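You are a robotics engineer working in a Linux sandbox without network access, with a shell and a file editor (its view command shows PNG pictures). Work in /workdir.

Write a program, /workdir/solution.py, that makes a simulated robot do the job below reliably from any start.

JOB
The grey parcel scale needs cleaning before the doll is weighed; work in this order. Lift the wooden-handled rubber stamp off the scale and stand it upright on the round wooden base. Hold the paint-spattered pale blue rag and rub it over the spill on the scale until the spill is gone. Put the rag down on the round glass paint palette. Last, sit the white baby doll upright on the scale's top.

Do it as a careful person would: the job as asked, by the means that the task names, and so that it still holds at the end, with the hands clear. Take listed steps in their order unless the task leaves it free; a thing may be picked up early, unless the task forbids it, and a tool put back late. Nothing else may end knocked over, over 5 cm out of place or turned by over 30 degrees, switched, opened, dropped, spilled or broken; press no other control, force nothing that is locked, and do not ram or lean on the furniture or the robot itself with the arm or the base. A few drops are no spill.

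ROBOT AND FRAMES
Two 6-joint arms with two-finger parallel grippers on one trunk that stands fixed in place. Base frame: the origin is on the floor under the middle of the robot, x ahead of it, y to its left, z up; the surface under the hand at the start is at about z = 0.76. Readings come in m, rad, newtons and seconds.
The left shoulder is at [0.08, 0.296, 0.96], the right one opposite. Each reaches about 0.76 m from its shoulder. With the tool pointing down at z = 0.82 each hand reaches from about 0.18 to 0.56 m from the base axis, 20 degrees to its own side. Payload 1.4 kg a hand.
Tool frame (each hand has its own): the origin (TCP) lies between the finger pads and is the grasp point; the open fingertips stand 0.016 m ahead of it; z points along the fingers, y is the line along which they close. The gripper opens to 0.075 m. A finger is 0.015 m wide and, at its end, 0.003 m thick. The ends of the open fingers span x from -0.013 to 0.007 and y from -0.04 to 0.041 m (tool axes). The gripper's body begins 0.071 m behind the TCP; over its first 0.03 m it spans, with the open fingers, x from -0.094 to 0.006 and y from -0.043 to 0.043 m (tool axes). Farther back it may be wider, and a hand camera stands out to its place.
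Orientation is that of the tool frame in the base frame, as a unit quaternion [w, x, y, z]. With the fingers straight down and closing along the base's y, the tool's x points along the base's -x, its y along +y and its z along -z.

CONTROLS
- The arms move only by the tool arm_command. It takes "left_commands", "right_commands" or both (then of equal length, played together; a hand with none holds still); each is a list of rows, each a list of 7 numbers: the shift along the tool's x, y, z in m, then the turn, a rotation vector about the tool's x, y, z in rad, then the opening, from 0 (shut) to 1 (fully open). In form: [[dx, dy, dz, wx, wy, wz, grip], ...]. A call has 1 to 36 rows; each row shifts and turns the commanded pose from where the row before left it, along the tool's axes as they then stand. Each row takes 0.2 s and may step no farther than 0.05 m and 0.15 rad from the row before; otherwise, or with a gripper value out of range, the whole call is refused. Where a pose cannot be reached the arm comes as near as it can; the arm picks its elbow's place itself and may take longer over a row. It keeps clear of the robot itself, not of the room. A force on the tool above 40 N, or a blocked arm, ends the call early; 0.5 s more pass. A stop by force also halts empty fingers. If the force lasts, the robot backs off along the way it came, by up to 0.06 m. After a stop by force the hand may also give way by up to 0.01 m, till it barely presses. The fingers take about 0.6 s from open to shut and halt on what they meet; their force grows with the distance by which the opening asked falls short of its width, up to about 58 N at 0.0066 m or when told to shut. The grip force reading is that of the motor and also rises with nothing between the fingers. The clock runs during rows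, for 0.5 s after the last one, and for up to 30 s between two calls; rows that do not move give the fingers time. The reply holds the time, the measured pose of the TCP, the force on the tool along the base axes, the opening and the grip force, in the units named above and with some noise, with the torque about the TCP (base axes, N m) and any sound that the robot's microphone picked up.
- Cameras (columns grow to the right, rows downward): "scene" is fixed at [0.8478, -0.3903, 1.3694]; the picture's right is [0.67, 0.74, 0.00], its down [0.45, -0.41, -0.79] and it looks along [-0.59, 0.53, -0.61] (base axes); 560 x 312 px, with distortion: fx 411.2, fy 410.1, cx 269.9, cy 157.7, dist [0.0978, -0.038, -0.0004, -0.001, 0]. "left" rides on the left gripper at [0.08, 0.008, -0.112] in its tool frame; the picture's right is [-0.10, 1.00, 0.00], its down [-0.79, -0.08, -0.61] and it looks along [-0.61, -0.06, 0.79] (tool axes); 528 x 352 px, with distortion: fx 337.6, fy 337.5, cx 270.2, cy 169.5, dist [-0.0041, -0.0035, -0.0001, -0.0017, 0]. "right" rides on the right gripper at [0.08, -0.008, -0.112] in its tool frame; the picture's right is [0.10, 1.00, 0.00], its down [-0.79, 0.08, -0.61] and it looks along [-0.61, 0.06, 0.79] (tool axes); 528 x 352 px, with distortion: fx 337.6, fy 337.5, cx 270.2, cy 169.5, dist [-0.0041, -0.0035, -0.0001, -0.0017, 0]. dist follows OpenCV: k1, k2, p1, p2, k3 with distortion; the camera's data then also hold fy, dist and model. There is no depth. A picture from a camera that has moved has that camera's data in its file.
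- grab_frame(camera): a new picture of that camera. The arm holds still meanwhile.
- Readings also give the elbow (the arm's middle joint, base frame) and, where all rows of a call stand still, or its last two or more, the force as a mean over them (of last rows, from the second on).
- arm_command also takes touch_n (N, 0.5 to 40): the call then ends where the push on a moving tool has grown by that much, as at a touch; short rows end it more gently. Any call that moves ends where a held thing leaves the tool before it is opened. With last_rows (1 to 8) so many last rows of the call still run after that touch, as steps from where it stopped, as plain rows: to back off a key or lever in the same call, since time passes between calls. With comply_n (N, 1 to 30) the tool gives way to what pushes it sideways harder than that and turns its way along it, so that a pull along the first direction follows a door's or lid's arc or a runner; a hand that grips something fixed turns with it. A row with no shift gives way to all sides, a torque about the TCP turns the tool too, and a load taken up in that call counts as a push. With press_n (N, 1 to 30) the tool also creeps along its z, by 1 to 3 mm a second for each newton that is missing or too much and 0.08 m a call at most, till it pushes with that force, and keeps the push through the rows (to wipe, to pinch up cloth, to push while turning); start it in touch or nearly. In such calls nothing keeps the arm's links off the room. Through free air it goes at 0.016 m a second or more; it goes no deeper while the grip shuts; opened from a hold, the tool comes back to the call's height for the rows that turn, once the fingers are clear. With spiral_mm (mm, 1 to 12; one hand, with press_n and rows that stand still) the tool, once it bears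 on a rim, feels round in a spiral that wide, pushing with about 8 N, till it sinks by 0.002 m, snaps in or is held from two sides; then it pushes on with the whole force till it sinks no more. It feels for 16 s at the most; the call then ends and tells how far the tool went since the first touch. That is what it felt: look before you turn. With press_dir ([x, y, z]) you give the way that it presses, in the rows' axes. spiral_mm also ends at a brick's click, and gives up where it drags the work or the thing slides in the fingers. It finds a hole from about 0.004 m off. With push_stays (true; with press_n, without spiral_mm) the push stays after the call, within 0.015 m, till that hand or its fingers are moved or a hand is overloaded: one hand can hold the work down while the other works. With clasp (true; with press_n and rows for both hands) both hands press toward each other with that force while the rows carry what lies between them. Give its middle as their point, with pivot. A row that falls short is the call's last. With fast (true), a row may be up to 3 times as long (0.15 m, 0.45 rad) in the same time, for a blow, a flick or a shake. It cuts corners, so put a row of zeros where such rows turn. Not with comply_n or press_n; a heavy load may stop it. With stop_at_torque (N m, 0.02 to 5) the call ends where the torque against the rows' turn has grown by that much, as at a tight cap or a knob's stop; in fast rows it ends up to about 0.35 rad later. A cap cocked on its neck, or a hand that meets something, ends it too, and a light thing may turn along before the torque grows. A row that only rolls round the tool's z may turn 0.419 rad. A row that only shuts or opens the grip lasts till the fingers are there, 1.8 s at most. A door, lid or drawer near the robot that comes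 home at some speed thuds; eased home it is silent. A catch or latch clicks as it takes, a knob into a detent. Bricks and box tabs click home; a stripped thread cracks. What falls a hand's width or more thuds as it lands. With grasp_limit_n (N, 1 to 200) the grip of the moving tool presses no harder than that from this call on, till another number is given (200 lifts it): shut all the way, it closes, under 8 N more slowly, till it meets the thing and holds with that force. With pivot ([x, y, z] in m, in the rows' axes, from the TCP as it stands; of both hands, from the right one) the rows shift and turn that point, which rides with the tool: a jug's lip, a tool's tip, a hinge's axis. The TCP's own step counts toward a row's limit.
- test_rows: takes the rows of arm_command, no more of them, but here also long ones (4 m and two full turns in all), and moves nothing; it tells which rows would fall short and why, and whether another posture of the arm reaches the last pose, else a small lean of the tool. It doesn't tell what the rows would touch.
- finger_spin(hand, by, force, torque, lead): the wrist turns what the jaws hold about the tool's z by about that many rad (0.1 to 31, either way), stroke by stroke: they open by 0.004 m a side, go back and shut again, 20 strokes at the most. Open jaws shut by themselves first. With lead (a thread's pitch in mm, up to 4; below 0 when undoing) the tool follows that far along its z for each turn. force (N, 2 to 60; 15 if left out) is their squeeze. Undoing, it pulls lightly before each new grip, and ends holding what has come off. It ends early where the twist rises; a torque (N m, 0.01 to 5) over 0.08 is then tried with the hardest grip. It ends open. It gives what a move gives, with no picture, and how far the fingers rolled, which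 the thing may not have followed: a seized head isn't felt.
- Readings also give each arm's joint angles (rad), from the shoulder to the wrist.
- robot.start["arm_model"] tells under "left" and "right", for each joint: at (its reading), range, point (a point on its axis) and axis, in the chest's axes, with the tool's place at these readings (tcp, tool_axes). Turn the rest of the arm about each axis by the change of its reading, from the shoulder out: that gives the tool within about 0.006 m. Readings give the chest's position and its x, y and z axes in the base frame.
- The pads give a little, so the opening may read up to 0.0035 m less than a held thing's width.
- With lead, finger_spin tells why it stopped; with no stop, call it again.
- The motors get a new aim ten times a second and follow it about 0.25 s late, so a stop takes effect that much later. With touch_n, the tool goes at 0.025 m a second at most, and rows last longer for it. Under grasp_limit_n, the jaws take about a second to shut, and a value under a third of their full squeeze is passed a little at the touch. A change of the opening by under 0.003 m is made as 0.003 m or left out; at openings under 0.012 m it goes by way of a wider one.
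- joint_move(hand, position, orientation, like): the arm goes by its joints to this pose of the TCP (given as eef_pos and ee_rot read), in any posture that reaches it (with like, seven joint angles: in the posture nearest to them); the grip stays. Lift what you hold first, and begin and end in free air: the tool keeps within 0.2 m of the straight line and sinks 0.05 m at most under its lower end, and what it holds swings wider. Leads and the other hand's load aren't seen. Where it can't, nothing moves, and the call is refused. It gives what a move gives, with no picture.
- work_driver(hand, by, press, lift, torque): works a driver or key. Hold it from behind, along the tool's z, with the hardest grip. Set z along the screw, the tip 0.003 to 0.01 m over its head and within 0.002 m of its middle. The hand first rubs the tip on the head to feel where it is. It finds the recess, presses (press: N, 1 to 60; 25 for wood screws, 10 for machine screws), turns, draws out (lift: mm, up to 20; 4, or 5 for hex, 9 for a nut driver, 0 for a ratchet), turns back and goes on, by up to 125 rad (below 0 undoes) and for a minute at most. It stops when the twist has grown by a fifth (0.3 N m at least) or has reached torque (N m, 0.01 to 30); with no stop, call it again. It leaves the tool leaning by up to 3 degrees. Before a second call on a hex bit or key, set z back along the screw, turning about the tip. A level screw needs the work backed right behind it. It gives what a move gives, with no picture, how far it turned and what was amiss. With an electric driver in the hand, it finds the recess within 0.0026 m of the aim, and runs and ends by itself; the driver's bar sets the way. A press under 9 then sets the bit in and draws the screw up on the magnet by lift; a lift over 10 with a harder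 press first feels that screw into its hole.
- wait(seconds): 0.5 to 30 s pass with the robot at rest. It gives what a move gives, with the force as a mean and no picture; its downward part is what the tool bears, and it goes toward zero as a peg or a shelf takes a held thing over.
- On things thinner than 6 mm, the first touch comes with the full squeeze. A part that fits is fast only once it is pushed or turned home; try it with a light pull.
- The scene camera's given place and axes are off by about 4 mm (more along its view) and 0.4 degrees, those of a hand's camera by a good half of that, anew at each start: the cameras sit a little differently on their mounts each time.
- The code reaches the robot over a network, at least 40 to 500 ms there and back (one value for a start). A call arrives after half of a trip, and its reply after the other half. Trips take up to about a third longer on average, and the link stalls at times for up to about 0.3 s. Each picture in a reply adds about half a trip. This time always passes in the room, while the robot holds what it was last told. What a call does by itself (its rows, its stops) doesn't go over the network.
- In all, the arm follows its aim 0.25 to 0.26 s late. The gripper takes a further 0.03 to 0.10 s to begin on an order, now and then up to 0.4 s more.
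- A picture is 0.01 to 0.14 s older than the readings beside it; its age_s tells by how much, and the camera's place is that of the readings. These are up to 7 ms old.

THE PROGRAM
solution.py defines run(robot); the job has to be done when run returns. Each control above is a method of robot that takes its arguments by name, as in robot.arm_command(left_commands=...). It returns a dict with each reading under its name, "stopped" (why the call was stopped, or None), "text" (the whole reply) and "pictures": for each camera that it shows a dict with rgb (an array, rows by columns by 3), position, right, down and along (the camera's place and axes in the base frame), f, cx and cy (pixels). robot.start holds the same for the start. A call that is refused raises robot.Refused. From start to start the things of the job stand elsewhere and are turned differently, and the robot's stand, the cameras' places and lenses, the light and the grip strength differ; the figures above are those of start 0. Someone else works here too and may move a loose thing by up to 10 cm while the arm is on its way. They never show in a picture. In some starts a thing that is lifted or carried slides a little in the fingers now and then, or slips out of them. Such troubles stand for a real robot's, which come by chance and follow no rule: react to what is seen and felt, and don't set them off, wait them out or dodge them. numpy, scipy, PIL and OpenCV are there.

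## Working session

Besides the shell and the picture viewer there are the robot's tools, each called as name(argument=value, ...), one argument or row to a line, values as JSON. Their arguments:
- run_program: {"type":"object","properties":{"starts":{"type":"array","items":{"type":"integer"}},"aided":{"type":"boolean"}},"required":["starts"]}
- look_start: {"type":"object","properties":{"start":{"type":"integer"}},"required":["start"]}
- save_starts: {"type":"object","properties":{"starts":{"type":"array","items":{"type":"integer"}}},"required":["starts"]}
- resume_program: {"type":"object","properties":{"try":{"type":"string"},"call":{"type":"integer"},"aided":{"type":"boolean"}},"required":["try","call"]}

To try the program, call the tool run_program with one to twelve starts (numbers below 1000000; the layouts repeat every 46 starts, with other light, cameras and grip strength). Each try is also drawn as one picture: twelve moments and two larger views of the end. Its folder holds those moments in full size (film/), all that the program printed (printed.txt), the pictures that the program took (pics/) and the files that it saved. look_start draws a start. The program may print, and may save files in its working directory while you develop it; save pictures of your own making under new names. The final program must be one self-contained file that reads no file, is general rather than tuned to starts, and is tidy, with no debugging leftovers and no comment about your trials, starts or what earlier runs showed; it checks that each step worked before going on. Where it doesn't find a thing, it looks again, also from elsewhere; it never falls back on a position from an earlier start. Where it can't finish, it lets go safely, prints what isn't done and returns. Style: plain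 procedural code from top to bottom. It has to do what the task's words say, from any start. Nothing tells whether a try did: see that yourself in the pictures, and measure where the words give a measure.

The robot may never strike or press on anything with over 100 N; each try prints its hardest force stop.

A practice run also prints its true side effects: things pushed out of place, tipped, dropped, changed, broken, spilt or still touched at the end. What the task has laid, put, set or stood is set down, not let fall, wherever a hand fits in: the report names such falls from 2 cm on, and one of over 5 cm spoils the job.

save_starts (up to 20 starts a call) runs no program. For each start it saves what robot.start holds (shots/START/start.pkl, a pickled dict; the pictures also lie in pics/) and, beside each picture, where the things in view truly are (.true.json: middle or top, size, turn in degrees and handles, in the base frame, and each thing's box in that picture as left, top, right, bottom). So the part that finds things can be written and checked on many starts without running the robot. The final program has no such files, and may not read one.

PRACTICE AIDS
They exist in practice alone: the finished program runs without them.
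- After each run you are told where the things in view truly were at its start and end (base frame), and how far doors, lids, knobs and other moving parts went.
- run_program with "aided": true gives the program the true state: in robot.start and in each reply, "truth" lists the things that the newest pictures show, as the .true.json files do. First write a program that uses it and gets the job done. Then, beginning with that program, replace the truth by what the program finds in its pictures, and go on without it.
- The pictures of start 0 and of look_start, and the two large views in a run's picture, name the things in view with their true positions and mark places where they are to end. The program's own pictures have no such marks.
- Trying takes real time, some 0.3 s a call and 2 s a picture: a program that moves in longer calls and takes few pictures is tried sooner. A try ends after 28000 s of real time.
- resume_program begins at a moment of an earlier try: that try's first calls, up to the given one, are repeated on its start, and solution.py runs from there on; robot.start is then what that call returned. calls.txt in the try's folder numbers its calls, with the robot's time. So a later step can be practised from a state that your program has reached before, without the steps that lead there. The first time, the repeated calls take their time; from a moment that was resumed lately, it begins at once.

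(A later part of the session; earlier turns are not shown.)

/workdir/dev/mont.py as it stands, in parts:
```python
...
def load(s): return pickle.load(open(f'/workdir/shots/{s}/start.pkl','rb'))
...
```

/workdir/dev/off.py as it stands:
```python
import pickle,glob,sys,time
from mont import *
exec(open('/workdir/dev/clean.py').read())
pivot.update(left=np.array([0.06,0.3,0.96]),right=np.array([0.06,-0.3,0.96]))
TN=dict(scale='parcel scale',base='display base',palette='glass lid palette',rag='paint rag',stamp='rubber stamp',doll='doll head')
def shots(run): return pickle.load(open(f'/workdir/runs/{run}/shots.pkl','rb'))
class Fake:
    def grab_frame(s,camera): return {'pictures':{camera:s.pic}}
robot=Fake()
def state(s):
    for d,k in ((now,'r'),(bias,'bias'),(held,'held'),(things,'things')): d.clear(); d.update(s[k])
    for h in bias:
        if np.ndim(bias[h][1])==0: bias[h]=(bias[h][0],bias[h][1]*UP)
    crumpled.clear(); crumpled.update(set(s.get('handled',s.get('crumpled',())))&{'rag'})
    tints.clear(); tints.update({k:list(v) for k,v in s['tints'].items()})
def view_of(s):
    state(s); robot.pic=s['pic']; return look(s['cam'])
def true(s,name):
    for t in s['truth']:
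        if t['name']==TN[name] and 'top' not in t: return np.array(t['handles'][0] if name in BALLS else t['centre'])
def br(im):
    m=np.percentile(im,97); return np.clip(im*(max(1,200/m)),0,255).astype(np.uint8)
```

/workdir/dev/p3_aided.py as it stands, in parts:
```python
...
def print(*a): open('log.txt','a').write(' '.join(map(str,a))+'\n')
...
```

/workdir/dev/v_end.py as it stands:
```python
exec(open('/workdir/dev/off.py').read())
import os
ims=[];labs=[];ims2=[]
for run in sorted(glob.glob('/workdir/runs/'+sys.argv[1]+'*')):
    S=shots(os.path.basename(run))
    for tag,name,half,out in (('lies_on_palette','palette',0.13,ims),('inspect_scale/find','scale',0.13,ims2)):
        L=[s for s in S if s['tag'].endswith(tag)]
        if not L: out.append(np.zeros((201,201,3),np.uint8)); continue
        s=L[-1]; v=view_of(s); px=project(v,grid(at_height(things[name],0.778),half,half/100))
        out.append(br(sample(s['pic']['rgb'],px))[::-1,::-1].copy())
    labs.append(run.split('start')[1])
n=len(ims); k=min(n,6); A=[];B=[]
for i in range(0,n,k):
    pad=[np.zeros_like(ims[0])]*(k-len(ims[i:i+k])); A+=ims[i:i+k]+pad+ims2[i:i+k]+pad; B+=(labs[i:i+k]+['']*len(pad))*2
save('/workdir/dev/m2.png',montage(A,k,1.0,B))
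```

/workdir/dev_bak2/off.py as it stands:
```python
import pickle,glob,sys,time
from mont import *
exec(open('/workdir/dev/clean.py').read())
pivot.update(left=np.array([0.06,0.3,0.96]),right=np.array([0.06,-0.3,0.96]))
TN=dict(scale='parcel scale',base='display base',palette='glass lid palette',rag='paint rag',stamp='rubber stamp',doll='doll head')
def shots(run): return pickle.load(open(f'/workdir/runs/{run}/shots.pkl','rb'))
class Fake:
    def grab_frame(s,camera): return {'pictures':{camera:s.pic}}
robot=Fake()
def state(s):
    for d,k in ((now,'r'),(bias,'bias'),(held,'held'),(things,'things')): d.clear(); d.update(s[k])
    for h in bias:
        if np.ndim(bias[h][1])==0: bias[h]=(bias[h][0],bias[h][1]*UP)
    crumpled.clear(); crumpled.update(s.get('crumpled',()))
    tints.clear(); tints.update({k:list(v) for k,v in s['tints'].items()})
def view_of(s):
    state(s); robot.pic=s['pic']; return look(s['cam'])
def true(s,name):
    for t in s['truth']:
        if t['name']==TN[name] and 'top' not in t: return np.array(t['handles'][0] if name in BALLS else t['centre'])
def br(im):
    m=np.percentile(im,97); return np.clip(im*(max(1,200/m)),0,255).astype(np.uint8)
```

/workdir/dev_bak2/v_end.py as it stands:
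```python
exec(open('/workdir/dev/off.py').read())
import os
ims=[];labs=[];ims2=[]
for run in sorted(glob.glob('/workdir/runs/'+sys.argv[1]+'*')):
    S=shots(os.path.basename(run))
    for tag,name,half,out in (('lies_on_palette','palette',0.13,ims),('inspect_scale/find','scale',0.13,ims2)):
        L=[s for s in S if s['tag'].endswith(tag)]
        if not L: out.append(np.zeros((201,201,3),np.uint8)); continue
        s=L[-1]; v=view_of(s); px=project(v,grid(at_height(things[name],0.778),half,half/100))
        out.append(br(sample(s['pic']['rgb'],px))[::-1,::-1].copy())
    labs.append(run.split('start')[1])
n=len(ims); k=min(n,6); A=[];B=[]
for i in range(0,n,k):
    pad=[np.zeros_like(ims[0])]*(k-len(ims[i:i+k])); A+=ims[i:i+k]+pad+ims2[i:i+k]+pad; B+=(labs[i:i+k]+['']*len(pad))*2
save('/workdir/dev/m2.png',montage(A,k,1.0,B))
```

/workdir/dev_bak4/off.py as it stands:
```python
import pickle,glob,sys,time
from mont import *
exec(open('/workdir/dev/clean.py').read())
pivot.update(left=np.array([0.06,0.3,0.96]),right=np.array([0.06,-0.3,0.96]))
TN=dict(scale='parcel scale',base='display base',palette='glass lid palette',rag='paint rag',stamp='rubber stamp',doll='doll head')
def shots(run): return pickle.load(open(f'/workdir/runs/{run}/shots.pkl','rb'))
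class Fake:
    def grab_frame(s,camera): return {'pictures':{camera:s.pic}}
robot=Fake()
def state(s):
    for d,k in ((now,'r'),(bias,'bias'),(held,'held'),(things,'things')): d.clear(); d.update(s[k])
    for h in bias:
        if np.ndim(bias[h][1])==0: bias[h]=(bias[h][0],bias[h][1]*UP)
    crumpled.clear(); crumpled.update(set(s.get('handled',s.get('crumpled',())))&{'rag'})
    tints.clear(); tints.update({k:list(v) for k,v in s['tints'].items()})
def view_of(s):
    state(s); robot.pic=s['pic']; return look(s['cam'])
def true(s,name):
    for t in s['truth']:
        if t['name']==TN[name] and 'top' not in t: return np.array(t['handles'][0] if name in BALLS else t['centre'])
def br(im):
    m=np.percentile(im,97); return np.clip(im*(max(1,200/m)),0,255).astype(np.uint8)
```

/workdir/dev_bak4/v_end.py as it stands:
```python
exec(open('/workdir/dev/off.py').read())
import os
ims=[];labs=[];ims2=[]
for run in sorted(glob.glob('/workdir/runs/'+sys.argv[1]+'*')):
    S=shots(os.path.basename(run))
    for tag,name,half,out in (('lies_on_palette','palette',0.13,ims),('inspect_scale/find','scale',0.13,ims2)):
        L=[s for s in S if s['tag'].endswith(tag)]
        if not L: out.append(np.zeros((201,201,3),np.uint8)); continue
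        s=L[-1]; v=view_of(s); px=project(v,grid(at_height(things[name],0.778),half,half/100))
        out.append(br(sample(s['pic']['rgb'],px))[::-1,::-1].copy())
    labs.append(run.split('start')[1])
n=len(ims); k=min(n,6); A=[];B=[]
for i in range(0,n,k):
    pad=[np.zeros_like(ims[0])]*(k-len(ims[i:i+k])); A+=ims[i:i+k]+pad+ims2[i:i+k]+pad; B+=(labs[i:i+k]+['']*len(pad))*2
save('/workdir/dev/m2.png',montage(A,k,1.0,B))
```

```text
truly, at the start (base frame, m): rubber stamp middle [0.334, 0.117, 0.817], turned 106.0 degrees; display base top [0.496, -0.093, 0.771], turned -20.0 degrees; paint rag middle [0.253, 0.358, 0.761], its own corners [[0.143, 0.451, 0.761], [0.158, 0.254, 0.761], [0.356, 0.268, 0.761], [0.341, 0.465, 0.761]], 100% lying open; glass lid palette middle [0.501, 0.324, 0.768], turned -178.0 degrees; baby doll middle [0.277, -0.239, 0.795], turned 71.0 degrees; parcel scale pan top [0.298, 0.12, 0.778], turned -90.0 degrees; doll right arm middle [0.271, -0.2, 0.805], turned to -0.0 degrees (shut 0.0, open 60.0); doll head middle [0.275, -0.238, 0.86], turned to 0.0 degrees (shut 0.0, open 90.0); doll right leg middle [0.256, -0.205, 0.771], turned to 0.0 degrees (shut 0.0, open 80.0); parcel scale middle [0.28, 0.12, 0.769], turned -90.0 degrees; doll left arm middle [0.249, -0.266, 0.805], turned to -0.0 degrees (shut 0.0, open 60.0); doll left leg middle [0.239, -0.253, 0.771], turned to 0.0 degrees (shut 0.0, open 80.0); display base middle [0.496, -0.093, 0.766], turned -20.0 degrees; silicone finger cap middle [0.448, 0.507, 0.767], turned 161.0 degrees; moss bag middle [0.529, 0.09, 0.77]; glue trimming middle [0.602, 0.188, 0.761], its own corners [[0.588, 0.2, 0.761], [0.603, 0.182, 0.761], [0.614, 0.18, 0.761], [0.616, 0.187, 0.761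]], 100% lying open
truly, at the end (base frame, m): rubber stamp middle [0.492, -0.095, 0.811], turned 76.0 degrees; display base top [0.496, -0.093, 0.771], turned -20.0 degrees; paint rag middle [0.493, 0.329, 0.787], its own corners [[0.494, 0.373, 0.774], [0.452, 0.33, 0.775], [0.498, 0.326, 0.777], [0.497, 0.379, 0.773]], 20% lying open; glass lid palette middle [0.501, 0.324, 0.768], turned -178.0 degrees; baby doll middle [0.303, 0.126, 0.813], turned 116.0 degrees; parcel scale pan top [0.298, 0.12, 0.778], turned -90.0 degrees; silicone finger cap middle [0.448, 0.507, 0.767], turned 161.0 degrees; doll head middle [0.301, 0.125, 0.878], turned to 0.0 degrees (shut 0.0, open 90.0); doll right leg middle [0.264, 0.135, 0.789], turned to 0.0 degrees (shut 0.0, open 80.0); silicone finger cap middle [0.5, 0.523, 0.767], turned -137.0 degrees; parcel scale middle [0.28, 0.12, 0.769], turned -90.0 degrees; doll left arm middle [0.302, 0.087, 0.823], turned to -0.0 degrees (shut 0.0, open 60.0); doll left leg middle [0.286, 0.089, 0.789], turned to 0.0 degrees (shut 0.0, open 80.0); silicone finger cap middle [0.53, 0.601, 0.767], turned -161.0 degrees; parcel scale tare button middle [0.194, 0.065, 0.779], slid to -0.0 (shut 0.0, open 0.002); glue gun trigger middle [0.563, 0.649, 0.777], turned to -0.0 degrees (shut 0.0, open 17.0)
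truly, parts that move: doll right arm turns from 0 (shut) to 60 (open) degrees: -0 at the start, -0 to -0 on the way, -0 at the end; doll head turns from 0 (shut) to 90 (open) degrees: 0 at the start, 0 to 0 on the way, 0 at the end; doll right leg turns from 0 (shut) to 80 (open) degrees: 0 at the start, 0 to 0 on the way, 0 at the end; doll left arm turns from 0 (shut) to 60 (open) degrees: -0 at the start, -0 to -0 on the way, -0 at the end; doll left leg turns from 0 (shut) to 80 (open) degrees: 0 at the start, 0 to 0 on the way, 0 at the end; glue gun trigger turns from 0 (shut) to 17 (open) degrees: -0 at the start, -0 to -0 on the way, -0 at the end; parcel scale tare button slides from 0 (shut) to 2 (open) mm: -0 at the start, -0 to -0 on the way, -0 at the end
Done: find the things
Done: stand the stamp on the wooden base
Done: wipe the spill off the scale
Done: put the rag on the palette
Done: sit the doll on the scale

start 2767: the program ran to its end; ended at 246 s after 188 calls; force stops 0; side effects: none; picture: runs/029_start2767/film.png
truly, at the start (base frame, m): rubber stamp middle [0.509, 0.059, 0.817], turned 3.0 degrees; display base top [0.555, -0.183, 0.771], turned -66.0 degrees; paint rag middle [0.403, 0.308, 0.761], its own corners [[0.293, 0.401, 0.761], [0.308, 0.204, 0.761], [0.506, 0.218, 0.761], [0.491, 0.415, 0.761]], 100% lying open; glass lid palette middle [0.641, 0.302, 0.768], turned 89.0 degrees; baby doll middle [0.325, -0.243, 0.795], turned -10.0 degrees; parcel scale pan top [0.448, 0.07, 0.778], turned -90.0 degrees; doll head middle [0.325, -0.241, 0.86], turned to -0.0 degrees (shut 0.0, open 90.0); parcel scale tare button middle [0.344, 0.015, 0.779], slid to -0.0 (shut 0.0, open 0.002); doll left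 arm middle [0.294, -0.219, 0.805], turned to -0.0 degrees (shut 0.0, open 60.0); doll right arm middle [0.362, -0.231, 0.805], turned to -0.0 degrees (shut 0.0, open 60.0); doll left leg middle [0.305, -0.208, 0.771], turned to -0.0 degrees (shut 0.0, open 80.0); doll right leg middle [0.356, -0.217, 0.771], turned to -0.0 degrees (shut 0.0, open 80.0); parcel scale middle [0.43, 0.07, 0.769], turned -90.0 degrees; display base middle [0.555, -0.183, 0.766], turned -66.0 degrees; moss bag middle [0.679, 0.04, 0.77]
truly, at the end (base frame, m): rubber stamp middle [0.554, -0.181, 0.811], turned -24.0 degrees; display base top [0.555, -0.183, 0.771], turned -66.0 degrees; paint rag middle [0.628, 0.291, 0.787], its own corners [[0.612, 0.281, 0.775], [0.603, 0.273, 0.783], [0.673, 0.305, 0.775], [0.682, 0.3, 0.774]], 28% lying open; glass lid palette middle [0.641, 0.302, 0.768], turned 89.0 degrees; baby doll middle [0.457, 0.074, 0.813], turned 25.0 degrees; parcel scale pan top [0.448, 0.07, 0.778], turned -90.0 degrees; silicone finger cap middle [0.598, 0.457, 0.767], turned 161.0 degrees; display base middle [0.555, -0.183, 0.766], turned -66.0 degrees
truly, parts that move: doll head turns from 0 (shut) to 90 (open) degrees: -0 at the start, -0 to 0.1 on the way, 0.1 at the end; parcel scale tare button slides from 0 (shut) to 2 (open) mm: -0 at the start, -0 to -0 on the way, -0 at the end; doll left arm turns from 0 (shut) to 60 (open) degrees: -0 at the start, -0 to -0 on the way, -0 at the end; doll right arm turns from 0 (shut) to 60 (open) degrees: -0 at the start, -0 to -0 on the way, -0 at the end; doll left leg turns from 0 (shut) to 80 (open) degrees: -0 at the start, -0 to -0 on the way, 0 at the end; doll right leg turns from 0 (shut) to 80 (open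) degrees: -0 at the start, -0 to -0 on the way, 0 at the end; glue gun trigger turns from 0 (shut) to 17 (open) degrees: -0 at the start, -0 to -0 on the way, -0 at the end
Done: find the things
Done: stand the stamp on the wooden base
Done: wipe the spill off the scale
Done: put the rag on the palette
Done: sit the doll on the scale

start 2769: the program ran to its end; ended at 212 s after 176 calls; force stops 0; side effects: none; picture: runs/029_start2769/film.png
truly, at the start (base frame, m): rubber stamp middle [0.504, 0.086, 0.817], turned -64.0 degrees; display base top [0.644, -0.08, 0.771], turned -72.0 degrees; paint rag middle [0.403, 0.308, 0.761], its own corners [[0.293, 0.401, 0.761], [0.308, 0.204, 0.761], [0.506, 0.218, 0.761], [0.491, 0.415, 0.761]], 100% lying open; glass lid palette middle [0.653, 0.289, 0.768], turned 15.0 degrees; baby doll middle [0.304, -0.191, 0.795], turned 98.0 degrees; parcel scale pan top [0.448, 0.07, 0.778], turned -90.0 degrees; doll head middle [0.302, -0.191, 0.86], turned to -0.0 degrees (shut 0.0, open 90.0); doll right arm middle [0.281, -0.159, 0.805], turned to -0.0 degrees (shut 0.0, open 60.0); parcel scale tare button middle [0.344, 0.015, 0.779], slid to -0.0 (shut 0.0, open 0.002); doll left arm middle [0.29, -0.228, 0.805], turned to -0.0 degrees (shut 0.0, open 60.0); doll left leg middle [0.277, -0.22, 0.771], turned to -0.0 degrees (shut 0.0, open 80.0); parcel scale middle [0.43, 0.07, 0.769], turned -90.0 degrees; display base middle [0.644, -0.08, 0.766], turned -72.0 degrees; moss bag middle [0.679, 0.04, 0.77]
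truly, at the end (base frame, m): rubber stamp middle [0.648, -0.082, 0.811], turned -85.0 degrees; display base top [0.644, -0.08, 0.771], turned -72.0 degrees; paint rag middle [0.651, 0.334, 0.787], its own corners [[0.612, 0.32, 0.773], [0.645, 0.279, 0.777], [0.706, 0.331, 0.771], [0.696, 0.336, 0.771]], 22% lying open; glass lid palette middle [0.653, 0.289, 0.768], turned 15.0 degrees; baby doll middle [0.455, 0.079, 0.813], turned 119.0 degrees; parcel scale pan top [0.448, 0.07, 0.778], turned -90.0 degrees; doll right arm middle [0.422, 0.1, 0.823], turned to -0.0 degrees (shut 0.0, open 60.0); silicone finger cap middle [0.598, 0.457, 0.767], turned 161.0 degrees; doll head middle [0.453, 0.078, 0.878], turned to 0.1 degrees (shut 0.0, open 90.0); doll right leg middle [0.416, 0.086, 0.789], turned to 0.0 degrees (shut 0.0, open 80.0)
truly, parts that move: doll head turns from 0 (shut) to 90 (open) degrees: -0 at the start, -0 to 0.1 on the way, 0.1 at the end; doll right arm turns from 0 (shut) to 60 (open) degrees: -0 at the start, -0 to -0 on the way, -0 at the end; parcel scale tare button slides from 0 (shut) to 2 (open) mm: -0 at the start, -0 to -0 on the way, -0 at the end; doll left arm turns from 0 (shut) to 60 (open) degrees: -0 at the start, -0 to -0 on the way, -0 at the end; doll left leg turns from 0 (shut) to 80 (open) degrees: -0 at the start, -0 to -0 on the way, 0 at the end; doll right leg turns from 0 (shut) to 80 (open) degrees: 0 at the start, 0 to 0 on the way, 0 at the end; glue gun trigger turns from 0 (shut) to 17 (open) degrees: -0 at the start, -0 to -0 on the way, -0 at the end
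Done: find the things
Done: stand the stamp on the wooden base
Done: wipe the spill off the scale
Done: put the rag on the palette
Done: sit the doll on the scale

start 2771: the program ran to its end; ended at 215 s after 171 calls; force stops 0; side effects: none; picture: runs/029_start2771/film.png
truly, at the start (base frame, m): rubber stamp middle [0.342, 0.062, 0.817], turned 57.0 degrees; display base top [0.498, -0.195, 0.771], turned -130.0 degrees; paint rag middle [0.253, 0.308, 0.761], its own corners [[0.143, 0.401, 0.761], [0.158, 0.204, 0.761], [0.356, 0.218, 0.761], [0.341, 0.415, 0.761]], 100% lying open; glass lid palette middle [0.515, 0.254, 0.768], turned 176.0 degrees; baby doll middle [0.269, -0.201, 0.795], turned 130.0 degrees; parcel scale pan top [0.298, 0.07, 0.778], turned -90.0 degrees; doll head middle [0.267, -0.202, 0.86], turned to -0.0 degrees (shut 0.0, open 90.0); doll right arm middle [0.233, -0.186, 0.805], turned to -0.0 degrees (shut 0.0, open 60.0); parcel scale tare button middle [0.194, 0.015, 0.779], slid to -0.0 (shut 0.0, open 0.002); parcel scale middle [0.28, 0.07, 0.769], turned -90.0 degrees; doll left arm middle [0.277, -0.239, 0.805], turned to -0.0 degrees (shut 0.0, open 60.0); doll right leg middle [0.229, -0.201, 0.771], turned to -0.0 degrees (shut 0.0, open 80.0); doll left leg middle [0.262, -0.241, 0.771], turned to -0.0 degrees (shut 0.0, open 80.0); display base middle [0.498, -0.195, 0.766], turned -130.0 degrees; moss bag middle [0.529, 0.04, 0.77]; glue trimming middle [0.602, 0.138, 0.761], its own corners [[0.588, 0.151, 0.761], [0.603, 0.132, 0.761], [0.614, 0.13, 0.761], [0.615, 0.137, 0.761]], 100% lying open
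truly, at the end (base frame, m): rubber stamp middle [0.492, -0.192, 0.811], turned 22.0 degrees; display base top [0.498, -0.195, 0.771], turned -130.0 degrees; paint rag middle [0.51, 0.245, 0.788], its own corners [[0.521, 0.239, 0.777], [0.482, 0.22, 0.774], [0.488, 0.271, 0.776], [0.577, 0.261, 0.773]], 23% lying open; glass lid palette middle [0.515, 0.254, 0.768], turned 176.0 degrees; baby doll middle [0.301, 0.066, 0.813], turned -166.0 degrees; parcel scale pan top [0.298, 0.07, 0.778], turned -90.0 degrees; silicone finger cap middle [0.448, 0.458, 0.767], turned 161.0 degrees; silicone finger cap middle [0.5, 0.473, 0.767], turned -137.0 degrees; doll head middle [0.301, 0.064, 0.878], turned to -0.0 degrees (shut 0.0, open 90.0); parcel scale middle [0.28, 0.07, 0.769], turned -90.0 degrees; doll right arm middle [0.271, 0.04, 0.823], turned to -0.0 degrees (shut 0.0, open 60.0); doll left arm middle [0.339, 0.056, 0.823], turned to -0.0 degrees (shut 0.0, open 60.0)
truly, parts that move: doll head turns from 0 (shut) to 90 (open) degrees: -0 at the start, -0 to -0 on the way, -0 at the end; doll right arm turns from 0 (shut) to 60 (open) degrees: -0 at the start, -0 to -0 on the way, -0 at the end; parcel scale tare button slides from 0 (shut) to 2 (open) mm: -0 at the start, -0 to -0 on the way, -0 at the end; doll left arm turns from 0 (shut) to 60 (open) degrees: -0 at the start, -0 to -0 on the way, -0 at the end; doll right leg turns from 0 (shut) to 80 (open) degrees: -0 at the start, -0 to -0 on the way, 0 at the end; doll left leg turns from 0 (shut) to 80 (open) degrees: -0 at the start, -0 to -0 on the way, 0 at the end; glue gun trigger turns from 0 (shut) to 17 (open) degrees: -0 at the start, -0 to -0 on the way, -0 at the end
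Done: find the things
Done: stand the stamp on the wooden base
Done: wipe the spill off the scale
Done: put the rag on the palette
Done: sit the doll on the scale

start 2772: the program ran to its end; ended at 273 s after 178 calls; force stops 0; side effects: none; picture: runs/029_start2772/film.png
truly, at the start (base frame, m): rubber stamp middle [0.381, 0.123, 0.817], turned 68.0 degrees; display base top [0.588, -0.044, 0.771], turned 18.0 degrees; paint rag middle [0.303, 0.358, 0.761], its own corners [[0.193, 0.451, 0.761], [0.208, 0.254, 0.761], [0.406, 0.268, 0.761], [0.391, 0.465, 0.761]], 100% lying open; glass lid palette middle [0.545, 0.357, 0.768], turned -96.0 degrees; baby doll middle [0.283, -0.184, 0.795], turned 134.0 degrees; parcel scale pan top [0.348, 0.12, 0.778], turned -90.0 degrees; parcel scale tare button middle [0.244, 0.065, 0.779], slid to -0.0 (shut 0.0, open 0.002); doll head middle [0.282, -0.185, 0.86], turned to -0.0 degrees (shut 0.0, open 90.0); parcel scale middle [0.33, 0.12, 0.769], turned -90.0 degrees; doll right arm middle [0.246, -0.172, 0.805], turned to -0.0 degrees (shut 0.0, open 60.0); doll right leg middle [0.243, -0.187, 0.771], turned to -0.0 degrees (shut 0.0, open 80.0); doll left arm middle [0.294, -0.222, 0.805], turned to -0.0 degrees (shut 0.0, open 60.0); doll left leg middle [0.278, -0.224, 0.771], turned to -0.0 degrees (shut 0.0, open 80.0); moss bag middle [0.579, 0.09, 0.77]; display base middle [0.588, -0.044, 0.766], turned 18.0 degrees; silicone finger cap middle [0.498, 0.507, 0.767], turned 161.0 degrees
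truly, at the end (base frame, m): rubber stamp middle [0.591, -0.048, 0.811], turned 40.0 degrees; display base top [0.588, -0.044, 0.771], turned 18.0 degrees; paint rag middle [0.548, 0.352, 0.785], its own corners [[0.454, 0.393, 0.761], [0.539, 0.315, 0.774], [0.594, 0.37, 0.777], [0.611, 0.355, 0.771]], 35% lying open; glass lid palette middle [0.545, 0.357, 0.768], turned -96.0 degrees; baby doll middle [0.353, 0.121, 0.813], turned 163.0 degrees; parcel scale pan top [0.348, 0.12, 0.778], turned -90.0 degrees; silicone finger cap middle [0.498, 0.507, 0.767], turned 161.0 degrees; doll head middle [0.352, 0.119, 0.878], turned to -0.1 degrees (shut 0.0, open 90.0); doll right arm middle [0.314, 0.114, 0.823], turned to -0.0 degrees (shut 0.0, open 60.0); parcel scale middle [0.33, 0.12, 0.769], turned -90.0 degrees; silicone finger cap middle [0.55, 0.523, 0.767], turned -137.0 degrees; doll right leg middle [0.319, 0.099, 0.789], turned to 0.0 degrees (shut 0.0, open 80.0); doll left arm middle [0.38, 0.094, 0.823], turned to -0.0 degrees (shut 0.0, open 60.0); parcel scale tare button middle [0.244, 0.065, 0.779], slid to -0.0 (shut 0.0, open 0.002); doll left leg middle [0.368, 0.084, 0.789], turned to 0.0 degrees (shut 0.0, open 80.0); silicone finger cap middle [0.58, 0.601, 0.767], turned -161.0 degrees
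truly, parts that move: parcel scale tare button slides from 0 (shut) to 2 (open) mm: -0 at the start, -0 to -0 on the way, -0 at the end; doll head turns from 0 (shut) to 90 (open) degrees: -0 at the start, -0.1 to -0 on the way, -0.1 at the end; doll right arm turns from 0 (shut) to 60 (open) degrees: -0 at the start, -0 to -0 on the way, -0 at the end; doll right leg turns from 0 (shut) to 80 (open) degrees: -0 at the start, -0 to -0 on the way, 0 at the end; doll left arm turns from 0 (shut) to 60 (open) degrees: -0 at the start, -0 to -0 on the way, -0 at the end; doll left leg turns from 0 (shut) to 80 (open) degrees: -0 at the start, -0 to -0 on the way, 0 at the end; glue gun trigger turns from 0 (shut) to 17 (open) degrees: -0 at the start, -0 to -0 on the way, -0 at the end
Done: find the things
Done: stand the stamp on the wooden base
Done: wipe the spill off the scale
Done: put the rag on the palette
Done: sit the doll on the scale

start 2774: the program ran to its end; ended at 231 s after 171 calls; force stops 0; side effects: none; picture: runs/029_start2774/film.png
truly, at the start (base frame, m): rubber stamp middle [0.335, 0.109, 0.817], turned -86.0 degrees; display base top [0.545, -0.071, 0.771], turned -89.0 degrees; paint rag middle [0.253, 0.358, 0.761], its own corners [[0.143, 0.451, 0.761], [0.158, 0.254, 0.761], [0.356, 0.268, 0.761], [0.341, 0.465, 0.761]], 100% lying open; glass lid palette middle [0.467, 0.365, 0.768], turned 172.0 degrees; baby doll middle [0.211, -0.113, 0.795], turned -76.0 degrees; parcel scale pan top [0.298, 0.12, 0.778], turned -90.0 degrees; doll head middle [0.213, -0.113, 0.86], turned to -0.0 degrees (shut 0.0, open 90.0); doll left arm middle [0.22, -0.075, 0.805], turned to -0.0 degrees (shut 0.0, open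 60.0); doll right arm middle [0.237, -0.142, 0.805], turned to -0.0 degrees (shut 0.0, open 60.0); doll left leg middle [0.235, -0.081, 0.771], turned to 0.0 degrees (shut 0.0, open 80.0); doll right leg middle [0.247, -0.13, 0.771], turned to 0.0 degrees (shut 0.0, open 80.0); parcel scale tare button middle [0.194, 0.065, 0.779], slid to -0.0 (shut 0.0, open 0.002); parcel scale middle [0.28, 0.12, 0.769], turned -90.0 degrees; silicone finger cap middle [0.448, 0.507, 0.767], turned 161.0 degrees; display base middle [0.545, -0.071, 0.766], turned -89.0 degrees; silicone finger cap middle [0.5, 0.523, 0.767], turned -137.0 degrees
truly, at the end (base frame, m): rubber stamp middle [0.544, -0.07, 0.811], turned -114.0 degrees; display base top [0.545, -0.071, 0.771], turned -88.0 degrees; paint rag middle [0.454, 0.352, 0.786], its own corners [[0.491, 0.342, 0.775], [0.416, 0.339, 0.781], [0.412, 0.346, 0.775], [0.507, 0.383, 0.774]], 25% lying open; glass lid palette middle [0.467, 0.365, 0.768], turned 172.0 degrees; baby doll middle [0.297, 0.114, 0.813], turned -66.0 degrees; silicone finger cap middle [0.448, 0.507, 0.767], turned 161.0 degrees; doll left arm middle [0.299, 0.153, 0.823], turned to -0.0 degrees (shut 0.0, open 60.0); doll head middle [0.299, 0.115, 0.878], turned to -0.0 degrees (shut 0.0, open 90.0); doll left leg middle [0.314, 0.15, 0.789], turned to 0.0 degrees (shut 0.0, open 80.0); silicone finger cap middle [0.5, 0.523, 0.767], turned -137.0 degrees; parcel scale middle [0.28, 0.12, 0.769], turned -90.0 degrees; doll right arm middle [0.328, 0.09, 0.823], turned to -0.0 degrees (shut 0.0, open 60.0); doll right leg middle [0.336, 0.104, 0.789], turned to 0.0 degrees (shut 0.0, open 80.0); parcel scale tare button middle [0.194, 0.065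, 0.779], slid to -0.0 (shut 0.0, open 0.002); silicone finger cap middle [0.53, 0.601, 0.767], turned -161.0 degrees
truly, parts that move: doll head turns from 0 (shut) to 90 (open) degrees: -0 at the start, -0 to -0 on the way, -0 at the end; doll left arm turns from 0 (shut) to 60 (open) degrees: -0 at the start, -0 to -0 on the way, -0 at the end; doll right arm turns from 0 (shut) to 60 (open) degrees: -0 at the start, -0 to -0 on the way, -0 at the end; doll left leg turns from 0 (shut) to 80 (open) degrees: 0 at the start, 0 to 0 on the way, 0 at the end; doll right leg turns from 0 (shut) to 80 (open) degrees: 0 at the start, 0 to 0 on the way, 0 at the end; parcel scale tare button slides from 0 (shut) to 2 (open) mm: -0 at the start, -0 to -0 on the way, -0 at the end; glue gun trigger turns from 0 (shut) to 17 (open) degrees: -0 at the start, -0 to -0 on the way, -0 at the end; glue gun stand turns from 70 (shut) to 0 (open) degrees: 0 at the start, 0 to 0 on the way, 0 at the end
Done: find the things
Done: stand the stamp on the wooden base
Done: wipe the spill off the scale
Done: put the rag on the palette
Done: sit the doll on the scale

start 2776: the program ran to its end; ended at 330 s after 185 calls; force stops 0; side effects: none; picture: runs/029_start2776/film.png
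truly, at the start (base frame, m): rubber stamp middle [0.348, 0.17, 0.817], turned -90.0 degrees; display base top [0.449, -0.116, 0.771], turned 121.0 degrees; paint rag middle [0.253, 0.408, 0.761], its own corners [[0.143, 0.501, 0.761], [0.158, 0.304, 0.761], [0.356, 0.318, 0.761], [0.341, 0.515, 0.761]], 100% lying open; glass lid palette middle [0.487, 0.415, 0.768], turned 167.0 degrees; baby doll middle [0.29, -0.023, 0.795], turned 31.0 degrees; parcel scale pan top [0.298, 0.17, 0.778], turned -90.0 degrees; doll head middle [0.289, -0.021, 0.86], turned to -0.0 degrees (shut 0.0, open 90.0); doll right arm middle [0.31, 0.011, 0.805], turned to -0.0 degrees (shut 0.0, open 60.0); doll left arm middle [0.251, -0.026, 0.805], turned to -0.0 degrees (shut 0.0, open 60.0); doll right leg middle [0.295, 0.017, 0.771], turned to 0.0 degrees (shut 0.0, open 80.0); doll left leg middle [0.252, -0.01, 0.771], turned to -0.0 degrees (shut 0.0, open 80.0); parcel scale tare button middle [0.194, 0.115, 0.779], slid to -0.0 (shut 0.0, open 0.002); parcel scale middle [0.28, 0.17, 0.769], turned -90.0 degrees; display base middle [0.449, -0.116, 0.766], turned 121.0 degrees; silicone finger cap middle [0.448, 0.557, 0.767], turned 161.0 degrees; moss bag middle [0.529, 0.14, 0.77]
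truly, at the end (base frame, m): rubber stamp middle [0.449, -0.121, 0.811], turned -104.0 degrees; display base top [0.449, -0.116, 0.771], turned 121.0 degrees; paint rag middle [0.485, 0.421, 0.787], its own corners [[0.51, 0.413, 0.781], [0.443, 0.387, 0.774], [0.47, 0.419, 0.781], [0.548, 0.459, 0.77]], 23% lying open; glass lid palette middle [0.487, 0.415, 0.768], turned 167.0 degrees; baby doll middle [0.302, 0.178, 0.813], turned 44.0 degrees; parcel scale pan top [0.298, 0.17, 0.778], turned -90.0 degrees; doll head middle [0.301, 0.18, 0.878], turned to -0.5 degrees (shut 0.0, open 90.0); doll right arm middle [0.314, 0.216, 0.823], turned to -0.0 degrees (shut 0.0, open 60.0); doll right leg middle [0.299, 0.218, 0.789], turned to -0.0 degrees (shut 0.0, open 80.0); doll left arm middle [0.264, 0.168, 0.823], turned to -0.0 degrees (shut 0.0, open 60.0); parcel scale middle [0.28, 0.17, 0.769], turned -90.0 degrees; silicone finger cap middle [0.448, 0.557, 0.767], turned 161.0 degrees; parcel scale tare button middle [0.194, 0.115, 0.779], slid to -0.0 (shut 0.0, open 0.002); silicone finger cap middle [0.5, 0.573, 0.767], turned -137.0 degrees; silicone finger cap middle [0.53, 0.651, 0.767], turned -161.0 degrees
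truly, parts that move: doll head turns from 0 (shut) to 90 (open) degrees: -0 at the start, -0.5 to -0 on the way, -0.5 at the end; doll right arm turns from 0 (shut) to 60 (open) degrees: -0 at the start, -0 to -0 on the way, -0 at the end; doll left arm turns from 0 (shut) to 60 (open) degrees: -0 at the start, -0 to -0 on the way, -0 at the end; doll right leg turns from 0 (shut) to 80 (open) degrees: 0 at the start, 0 to 0 on the way, -0 at the end; doll left leg turns from 0 (shut) to 80 (open) degrees: -0 at the start, -0 to -0 on the way, 0 at the end; parcel scale tare button slides from 0 (shut) to 2 (open) mm: -0 at the start, -0 to -0 on the way, -0 at the end; glue gun trigger turns from 0 (shut) to 17 (open) degrees: -0 at the start, -0 to -0 on the way, -0 at the end; glue gun switch slides from 0 (shut) to 8 (open) mm: 8 at the start, 8 to 8 on the way, 8 at the end
Done: find the things
Done: stand the stamp on the wooden base
Done: wipe the spill off the scale
Done: put the rag on the palette
Done: sit the doll on the scale

start 2778: the program ran to its end; ended at 231 s after 176 calls; force stops 0; side effects: none; picture: runs/029_start2778/film.png
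truly, at the start (base frame, m): rubber stamp middle [0.347, 0.159, 0.817], turned -106.0 degrees; display base top [0.516, -0.058, 0.771], turned -72.0 degrees; paint rag middle [0.253, 0.408, 0.761], its own corners [[0.143, 0.501, 0.761], [0.158, 0.304, 0.761], [0.356, 0.318, 0.761], [0.341, 0.515, 0.761]], 100% lying open; glass lid palette middle [0.491, 0.389, 0.768], turned 122.0 degrees; baby doll middle [0.377, -0.168, 0.795], turned -44.0 degrees; parcel scale pan top [0.298, 0.17, 0.778], turned -90.0 degrees; parcel scale tare button middle [0.194, 0.115, 0.779], slid to -0.0 (shut 0.0, open 0.002); doll left arm middle [0.365, -0.131, 0.805], turned to -0.0 degrees (shut 0.0, open 60.0); parcel scale middle [0.28, 0.17, 0.769], turned -90.0 degrees; doll head middle [0.378, -0.167, 0.86], turned to -0.0 degrees (shut 0.0, open 90.0); doll left leg middle [0.38, -0.128, 0.771], turned to -0.0 degrees (shut 0.0, open 80.0); doll right arm middle [0.415, -0.179, 0.805], turned to -0.0 degrees (shut 0.0, open 60.0); doll right leg middle [0.417, -0.164, 0.771], turned to -0.0 degrees (shut 0.0, open 80.0); display base middle [0.516, -0.058, 0.766], turned -72.0 degrees; moss bag middle [0.529, 0.14, 0.77]; silicone finger cap middle [0.448, 0.557, 0.767], turned 161.0 degrees
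truly, at the end (base frame, m): rubber stamp middle [0.506, -0.062, 0.811], turned -169.0 degrees; display base top [0.516, -0.058, 0.771], turned -72.0 degrees; paint rag middle [0.479, 0.379, 0.787], its own corners [[0.474, 0.418, 0.775], [0.429, 0.417, 0.772], [0.514, 0.369, 0.775], [0.547, 0.369, 0.772]], 25% lying open; glass lid palette middle [0.491, 0.389, 0.768], turned 122.0 degrees; baby doll middle [0.304, 0.176, 0.813], turned -4.0 degrees; parcel scale pan top [0.298, 0.17, 0.778], turned -90.0 degrees; doll head middle [0.304, 0.178, 0.878], turned to -0.1 degrees (shut 0.0, open 90.0); doll left arm middle [0.27, 0.196, 0.823], turned to -0.0 degrees (shut 0.0, open 60.0); doll left leg middle [0.28, 0.208, 0.789], turned to -0.0 degrees (shut 0.0, open 80.0); silicone finger cap middle [0.448, 0.557, 0.767], turned 161.0 degrees; doll right arm middle [0.339, 0.192, 0.823], turned to -0.0 degrees (shut 0.0, open 60.0); doll right leg middle [0.331, 0.205, 0.789], turned to 0.0 degrees (shut 0.0, open 80.0); parcel scale middle [0.28, 0.17, 0.769], turned -90.0 degrees; silicone finger cap middle [0.5, 0.573, 0.767], turned -137.0 degrees; silicone finger cap middle [0.53, 0.651, 0.767], turned -161.0 degrees
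truly, parts that move: parcel scale tare button slides from 0 (shut) to 2 (open) mm: -0 at the start, -0 to -0 on the way, -0 at the end; doll left arm turns from 0 (shut) to 60 (open) degrees: -0 at the start, -0 to -0 on the way, -0 at the end; doll head turns from 0 (shut) to 90 (open) degrees: -0 at the start, -0.1 to -0 on the way, -0.1 at the end; doll left leg turns from 0 (shut) to 80 (open) degrees: -0 at the start, -0 to -0 on the way, -0 at the end; doll right arm turns from 0 (shut) to 60 (open) degrees: -0 at the start, -0 to -0 on the way, -0 at the end; doll right leg turns from 0 (shut) to 80 (open) degrees: -0 at the start, -0 to -0 on the way, 0 at the end; glue gun trigger turns from 0 (shut) to 17 (open) degrees: -0 at the start, -0 to -0 on the way, -0 at the end; glue gun stand turns from 70 (shut) to 0 (open) degrees: 0 at the start, 0 to 0 on the way, 0 at the end
Done: find the things
Done: stand the stamp on the wooden base
Done: wipe the spill off the scale
Done: put the rag on the palette
Done: sit the doll on the scale

start 2779: the program ran to its end; ended at 240 s after 172 calls; force stops 0; side effects: none; picture: runs/029_start2779/film.png
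truly, at the start (base frame, m): rubber stamp middle [0.386, 0.059, 0.817], turned -10.0 degrees; display base top [0.488, -0.14, 0.771], turned 160.0 degrees; paint rag middle [0.303, 0.308, 0.761], its own corners [[0.193, 0.401, 0.761], [0.208, 0.204, 0.761], [0.406, 0.218, 0.761], [0.391, 0.415, 0.761]], 100% lying open; glass lid palette middle [0.52, 0.332, 0.768], turned 4.0 degrees; baby doll middle [0.253, -0.14, 0.795], turned 144.0 degrees; parcel scale pan top [0.348, 0.07, 0.778], turned -90.0 degrees; doll head middle [0.252, -0.142, 0.86], turned to -0.0 degrees (shut 0.0, open 90.0); parcel scale tare button middle [0.244, 0.015, 0.779], slid to -0.0 (shut 0.0, open 0.002); doll right arm middle [0.214, -0.134, 0.805], turned to -0.0 degrees (shut 0.0, open 60.0); doll left arm middle [0.27, -0.175, 0.805], turned to -0.0 degrees (shut 0.0, open 60.0); parcel scale middle [0.33, 0.07, 0.769], turned -90.0 degrees; doll right leg middle [0.214, -0.15, 0.771], turned to -0.0 degrees (shut 0.0, open 80.0); doll left leg middle [0.255, -0.18, 0.771], turned to -0.0 degrees (shut 0.0, open 80.0); display base middle [0.488, -0.14, 0.766], turned 160.0 degrees; silicone finger cap middle [0.498, 0.458, 0.767], turned 161.0 degrees; silicone finger cap middle [0.55, 0.473, 0.767], turned -137.0 degrees
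truly, at the end (base frame, m): rubber stamp middle [0.479, -0.139, 0.811], turned -37.0 degrees; display base top [0.488, -0.14, 0.771], turned 160.0 degrees; paint rag middle [0.519, 0.313, 0.788], its own corners [[0.437, 0.276, 0.761], [0.49, 0.308, 0.776], [0.558, 0.297, 0.773], [0.576, 0.358, 0.773]], 22% lying open; glass lid palette middle [0.52, 0.332, 0.768], turned 4.0 degrees; baby doll middle [0.345, 0.066, 0.813], turned 159.0 degrees; silicone finger cap middle [0.498, 0.458, 0.767], turned 161.0 degrees; silicone finger cap middle [0.55, 0.473, 0.767], turned -137.0 degrees; doll head middle [0.344, 0.064, 0.878], turned to -0.0 degrees (shut 0.0, open 90.0); doll right arm middle [0.306, 0.062, 0.823], turned to -0.0 degrees (shut 0.0, open 60.0); silicone finger cap middle [0.58, 0.551, 0.767], turned -161.0 degrees; parcel scale middle [0.33, 0.07, 0.769], turned -90.0 degrees; doll right leg middle [0.309, 0.047, 0.789], turned to 0.0 degrees (shut 0.0, open 80.0)
truly, parts that move: doll head turns from 0 (shut) to 90 (open) degrees: -0 at the start, -0 to -0 on the way, -0 at the end; parcel scale tare button slides from 0 (shut) to 2 (open) mm: -0 at the start, -0 to -0 on the way, -0 at the end; doll right arm turns from 0 (shut) to 60 (open) degrees: -0 at the start, -0 to -0 on the way, -0 at the end; doll left arm turns from 0 (shut) to 60 (open) degrees: -0 at the start, -0 to -0 on the way, -0 at the end; doll right leg turns from 0 (shut) to 80 (open) degrees: -0 at the start, -0 to -0 on the way, 0 at the end; doll left leg turns from 0 (shut) to 80 (open) degrees: -0 at the start, -0 to -0 on the way, 0 at the end; glue gun trigger turns from 0 (shut) to 17 (open) degrees: -0 at the start, -0 to -0 on the way, -0 at the end; glue gun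 stand turns from 70 (shut) to 0 (open) degrees: 0 at the start, 0 to 0 on the way, 0 at the end
Done: find the things
Done: stand the stamp on the wooden base
Done: wipe the spill off the scale
Done: put the rag on the palette
Done: sit the doll on the scale
```

```bash
cd /workdir/dev; python v_end.py 029; cd ..; for d in runs/029_*; do echo "== $d: $(grep -c MISS $d/log.txt) miss; $(grep '< inspect_scale' $d/log.txt | sed -E 's/.*inspect_scale (<\([0-9]+|\[\]|\[\[|None).*/\1/' | tr '\n' ' ')"; grep -E 'STOP|SOUND|MISS|False' $d/log.txt | grep -v 'has_moved False' | cut -c1-170; done
```

```text
== runs/029_start2761: 0 miss; <(5848 [] 
== runs/029_start2762: 1 miss; <(5797 [] 
 183.9   MISS doll #31 right  r [0] other 0.35 shift None err None 2.0s
== runs/029_start2764: 0 miss; <(5691 [] 
== runs/029_start2766: 0 miss; <(5877 [] 
== runs/029_start2767: 0 miss; <(5700 [] 
== runs/029_start2769: 1 miss; <(5554 [] 
  40.2   MISS stamp #10 right  r [0] other 0.45 shift None err None 0.9s
== runs/029_start2771: 0 miss; <(5675 [] 
== runs/029_start2772: 0 miss; <(5764 [] 
== runs/029_start2774: 0 miss; <(5849 [] 
== runs/029_start2776: 0 miss; <(6200 [] 
== runs/029_start2778: 0 miss; <(5987 [] 
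== runs/029_start2779: 0 miss; <(5612 [] 
```

View /workdir/dev/m2.png

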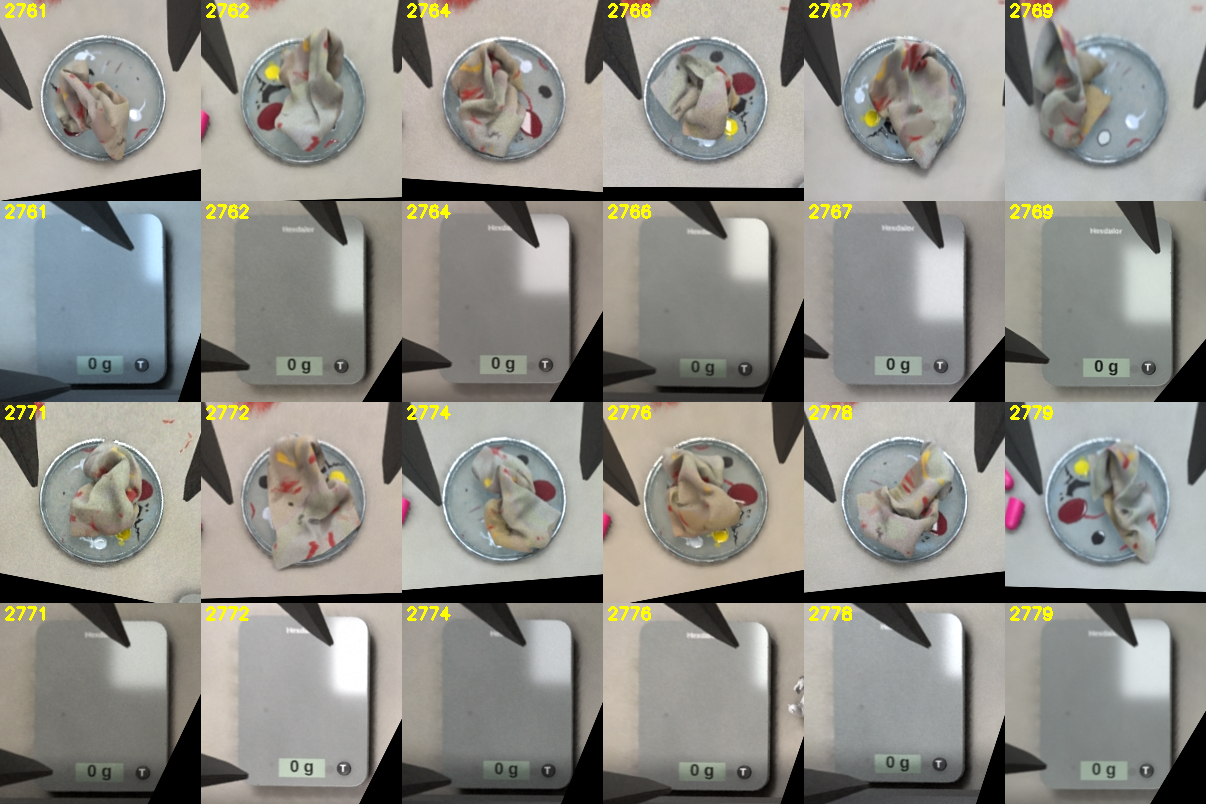

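```bash
cd /workdir; grep -n -A22 '> lay_rag' runs/029_start2769/log.txt | cut -c1-200; python - <<'EOF'
import re,glob,numpy as np,pickle
for d in sorted(glob.glob('/workdir/runs/029_*')):
    S=pickle.load(open(d+'/shots.pkl','rb'))
    s=[s for s in S if s['tag'].endswith('lies_on_palette')][-1]
    T={t['name']:t for t in s['truth'] if 'top' not in t}
    p=np.array(T['glass lid palette']['centre']); r=np.array(T['paint rag']['centre'])
    print(d[-4:],'belief-true',(1e3*(s['things']['palette'][:2]-p[:2])).round(),'rag-pal',(1e3*(r-p)[:2]).round())
print(T['paint rag'])
EOF
```

```text
93: 150.7 > lay_rag left
94- 150.7  > look_past_rag left palette 0.025
95- 152.1   spot palette #24 left [0.64, 0.301, 0.776, -0.192] r [0.74] other 0.02 shift [-6 10  4] err [-13  12   8] 0.2s
96- 152.1  < look_past_rag True tcp [0.398, 0.388, 0.977] op 0.0025 7.5 Fz 1.0
97- 156.8  > has_moved palette
98- 156.8   spot palette #25 scene [0.653, 0.276, 0.773, 0.0] r [0.58] other 0.03 shift [  7 -15   0] err [  0 -13   5] 0.1s
99- 156.8  < has_moved False 
100- 159.7  MOVED paint rag [0.66  0.306 0.788] -> [0.662 0.331 0.786] None None
101- 161.2  MOVED paint rag [0.662 0.331 0.786] -> [0.651 0.334 0.787] None None
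102- 162.6  > lies_on_palette left
103- 165.3   spot palette #26 left [0.644, 0.295, 0.776, 0.01] r [0.5] other -0.01 shift [-2  4  4] err [-9  6  8] 0.2s
104- 165.3  < lies_on_palette True tcp [0.463, 0.294, 0.977] op 0.0749 0.0 Fz 0.3
105- 165.3 < lay_rag True tcp [0.463, 0.294, 0.977] op 0.0749 0.0 Fz 0.3
106- 167.9 > stand_on right doll scale 0.035
107- 167.9  > find scale right
108- 171.5   spot scale #27 right [0.427, 0.065, 0.779, -0.002] r [0.86] other 0.15 shift [-1  5 -2] err [-3 -5 10] 0.5s
109- 171.5  < find view 
110- 171.5  > find doll right
111- 173.8   spot doll #28 right [0.301, -0.2, 0.852, 0.0] r [0.73] other None shift [0 0 0] err [-1 -9 -8] 0.6s
112- 173.8  < find view 
113- 173.8  > plan_carry right doll scale
114- 173.8  < plan_carry (0.489,<(3, 3)>) tcp [0.237, -0.224, 0.976] op 0.0749 0.1 Fz 2.5
115- 173.8  > grasp right doll <(3, 3)>
2761 belief-true [-19.   3.] rag-pal [-25.  12.]
2762 belief-true [2. 6.] rag-pal [  4. -13.]
2764 belief-true [-8. 11.] rag-pal [-10.  20.]
2766 belief-true [-2. 10.] rag-pal [-8.  5.]
2767 belief-true [-15.  -4.] rag-pal [-13. -11.]
2769 belief-true [-7.  2.] rag-pal [-2. 45.]
2771 belief-true [8. 6.] rag-pal [-5. -9.]
2772 belief-true [-9.  6.] rag-pal [ 3. -5.]
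2774 belief-true [-2.  9.] rag-pal [-13. -13.]
2776 belief-true [-2. 15.] rag-pal [-2.  6.]
2778 belief-true [-22.   0.] rag-pal [-12. -10.]
2779 belief-true [-2.  2.] rag-pal [ -1. -19.]
{'name': 'paint rag', 'centre': [0.519, 0.313, 0.788], 'corners': [[0.587, 0.306, 0.784], [0.576, 0.358, 0.773], [0.437, 0.276, 0.761], [0.444, 0.273, 0.764]], 'top_z': 0.826, 'own_corners': [[0.437, 0.276, 0.761], [0.49, 0.308, 0.776], [0.558, 0.297, 0.773], [0.576, 0.358, 0.773]], 'lies_open': 0.22}
```

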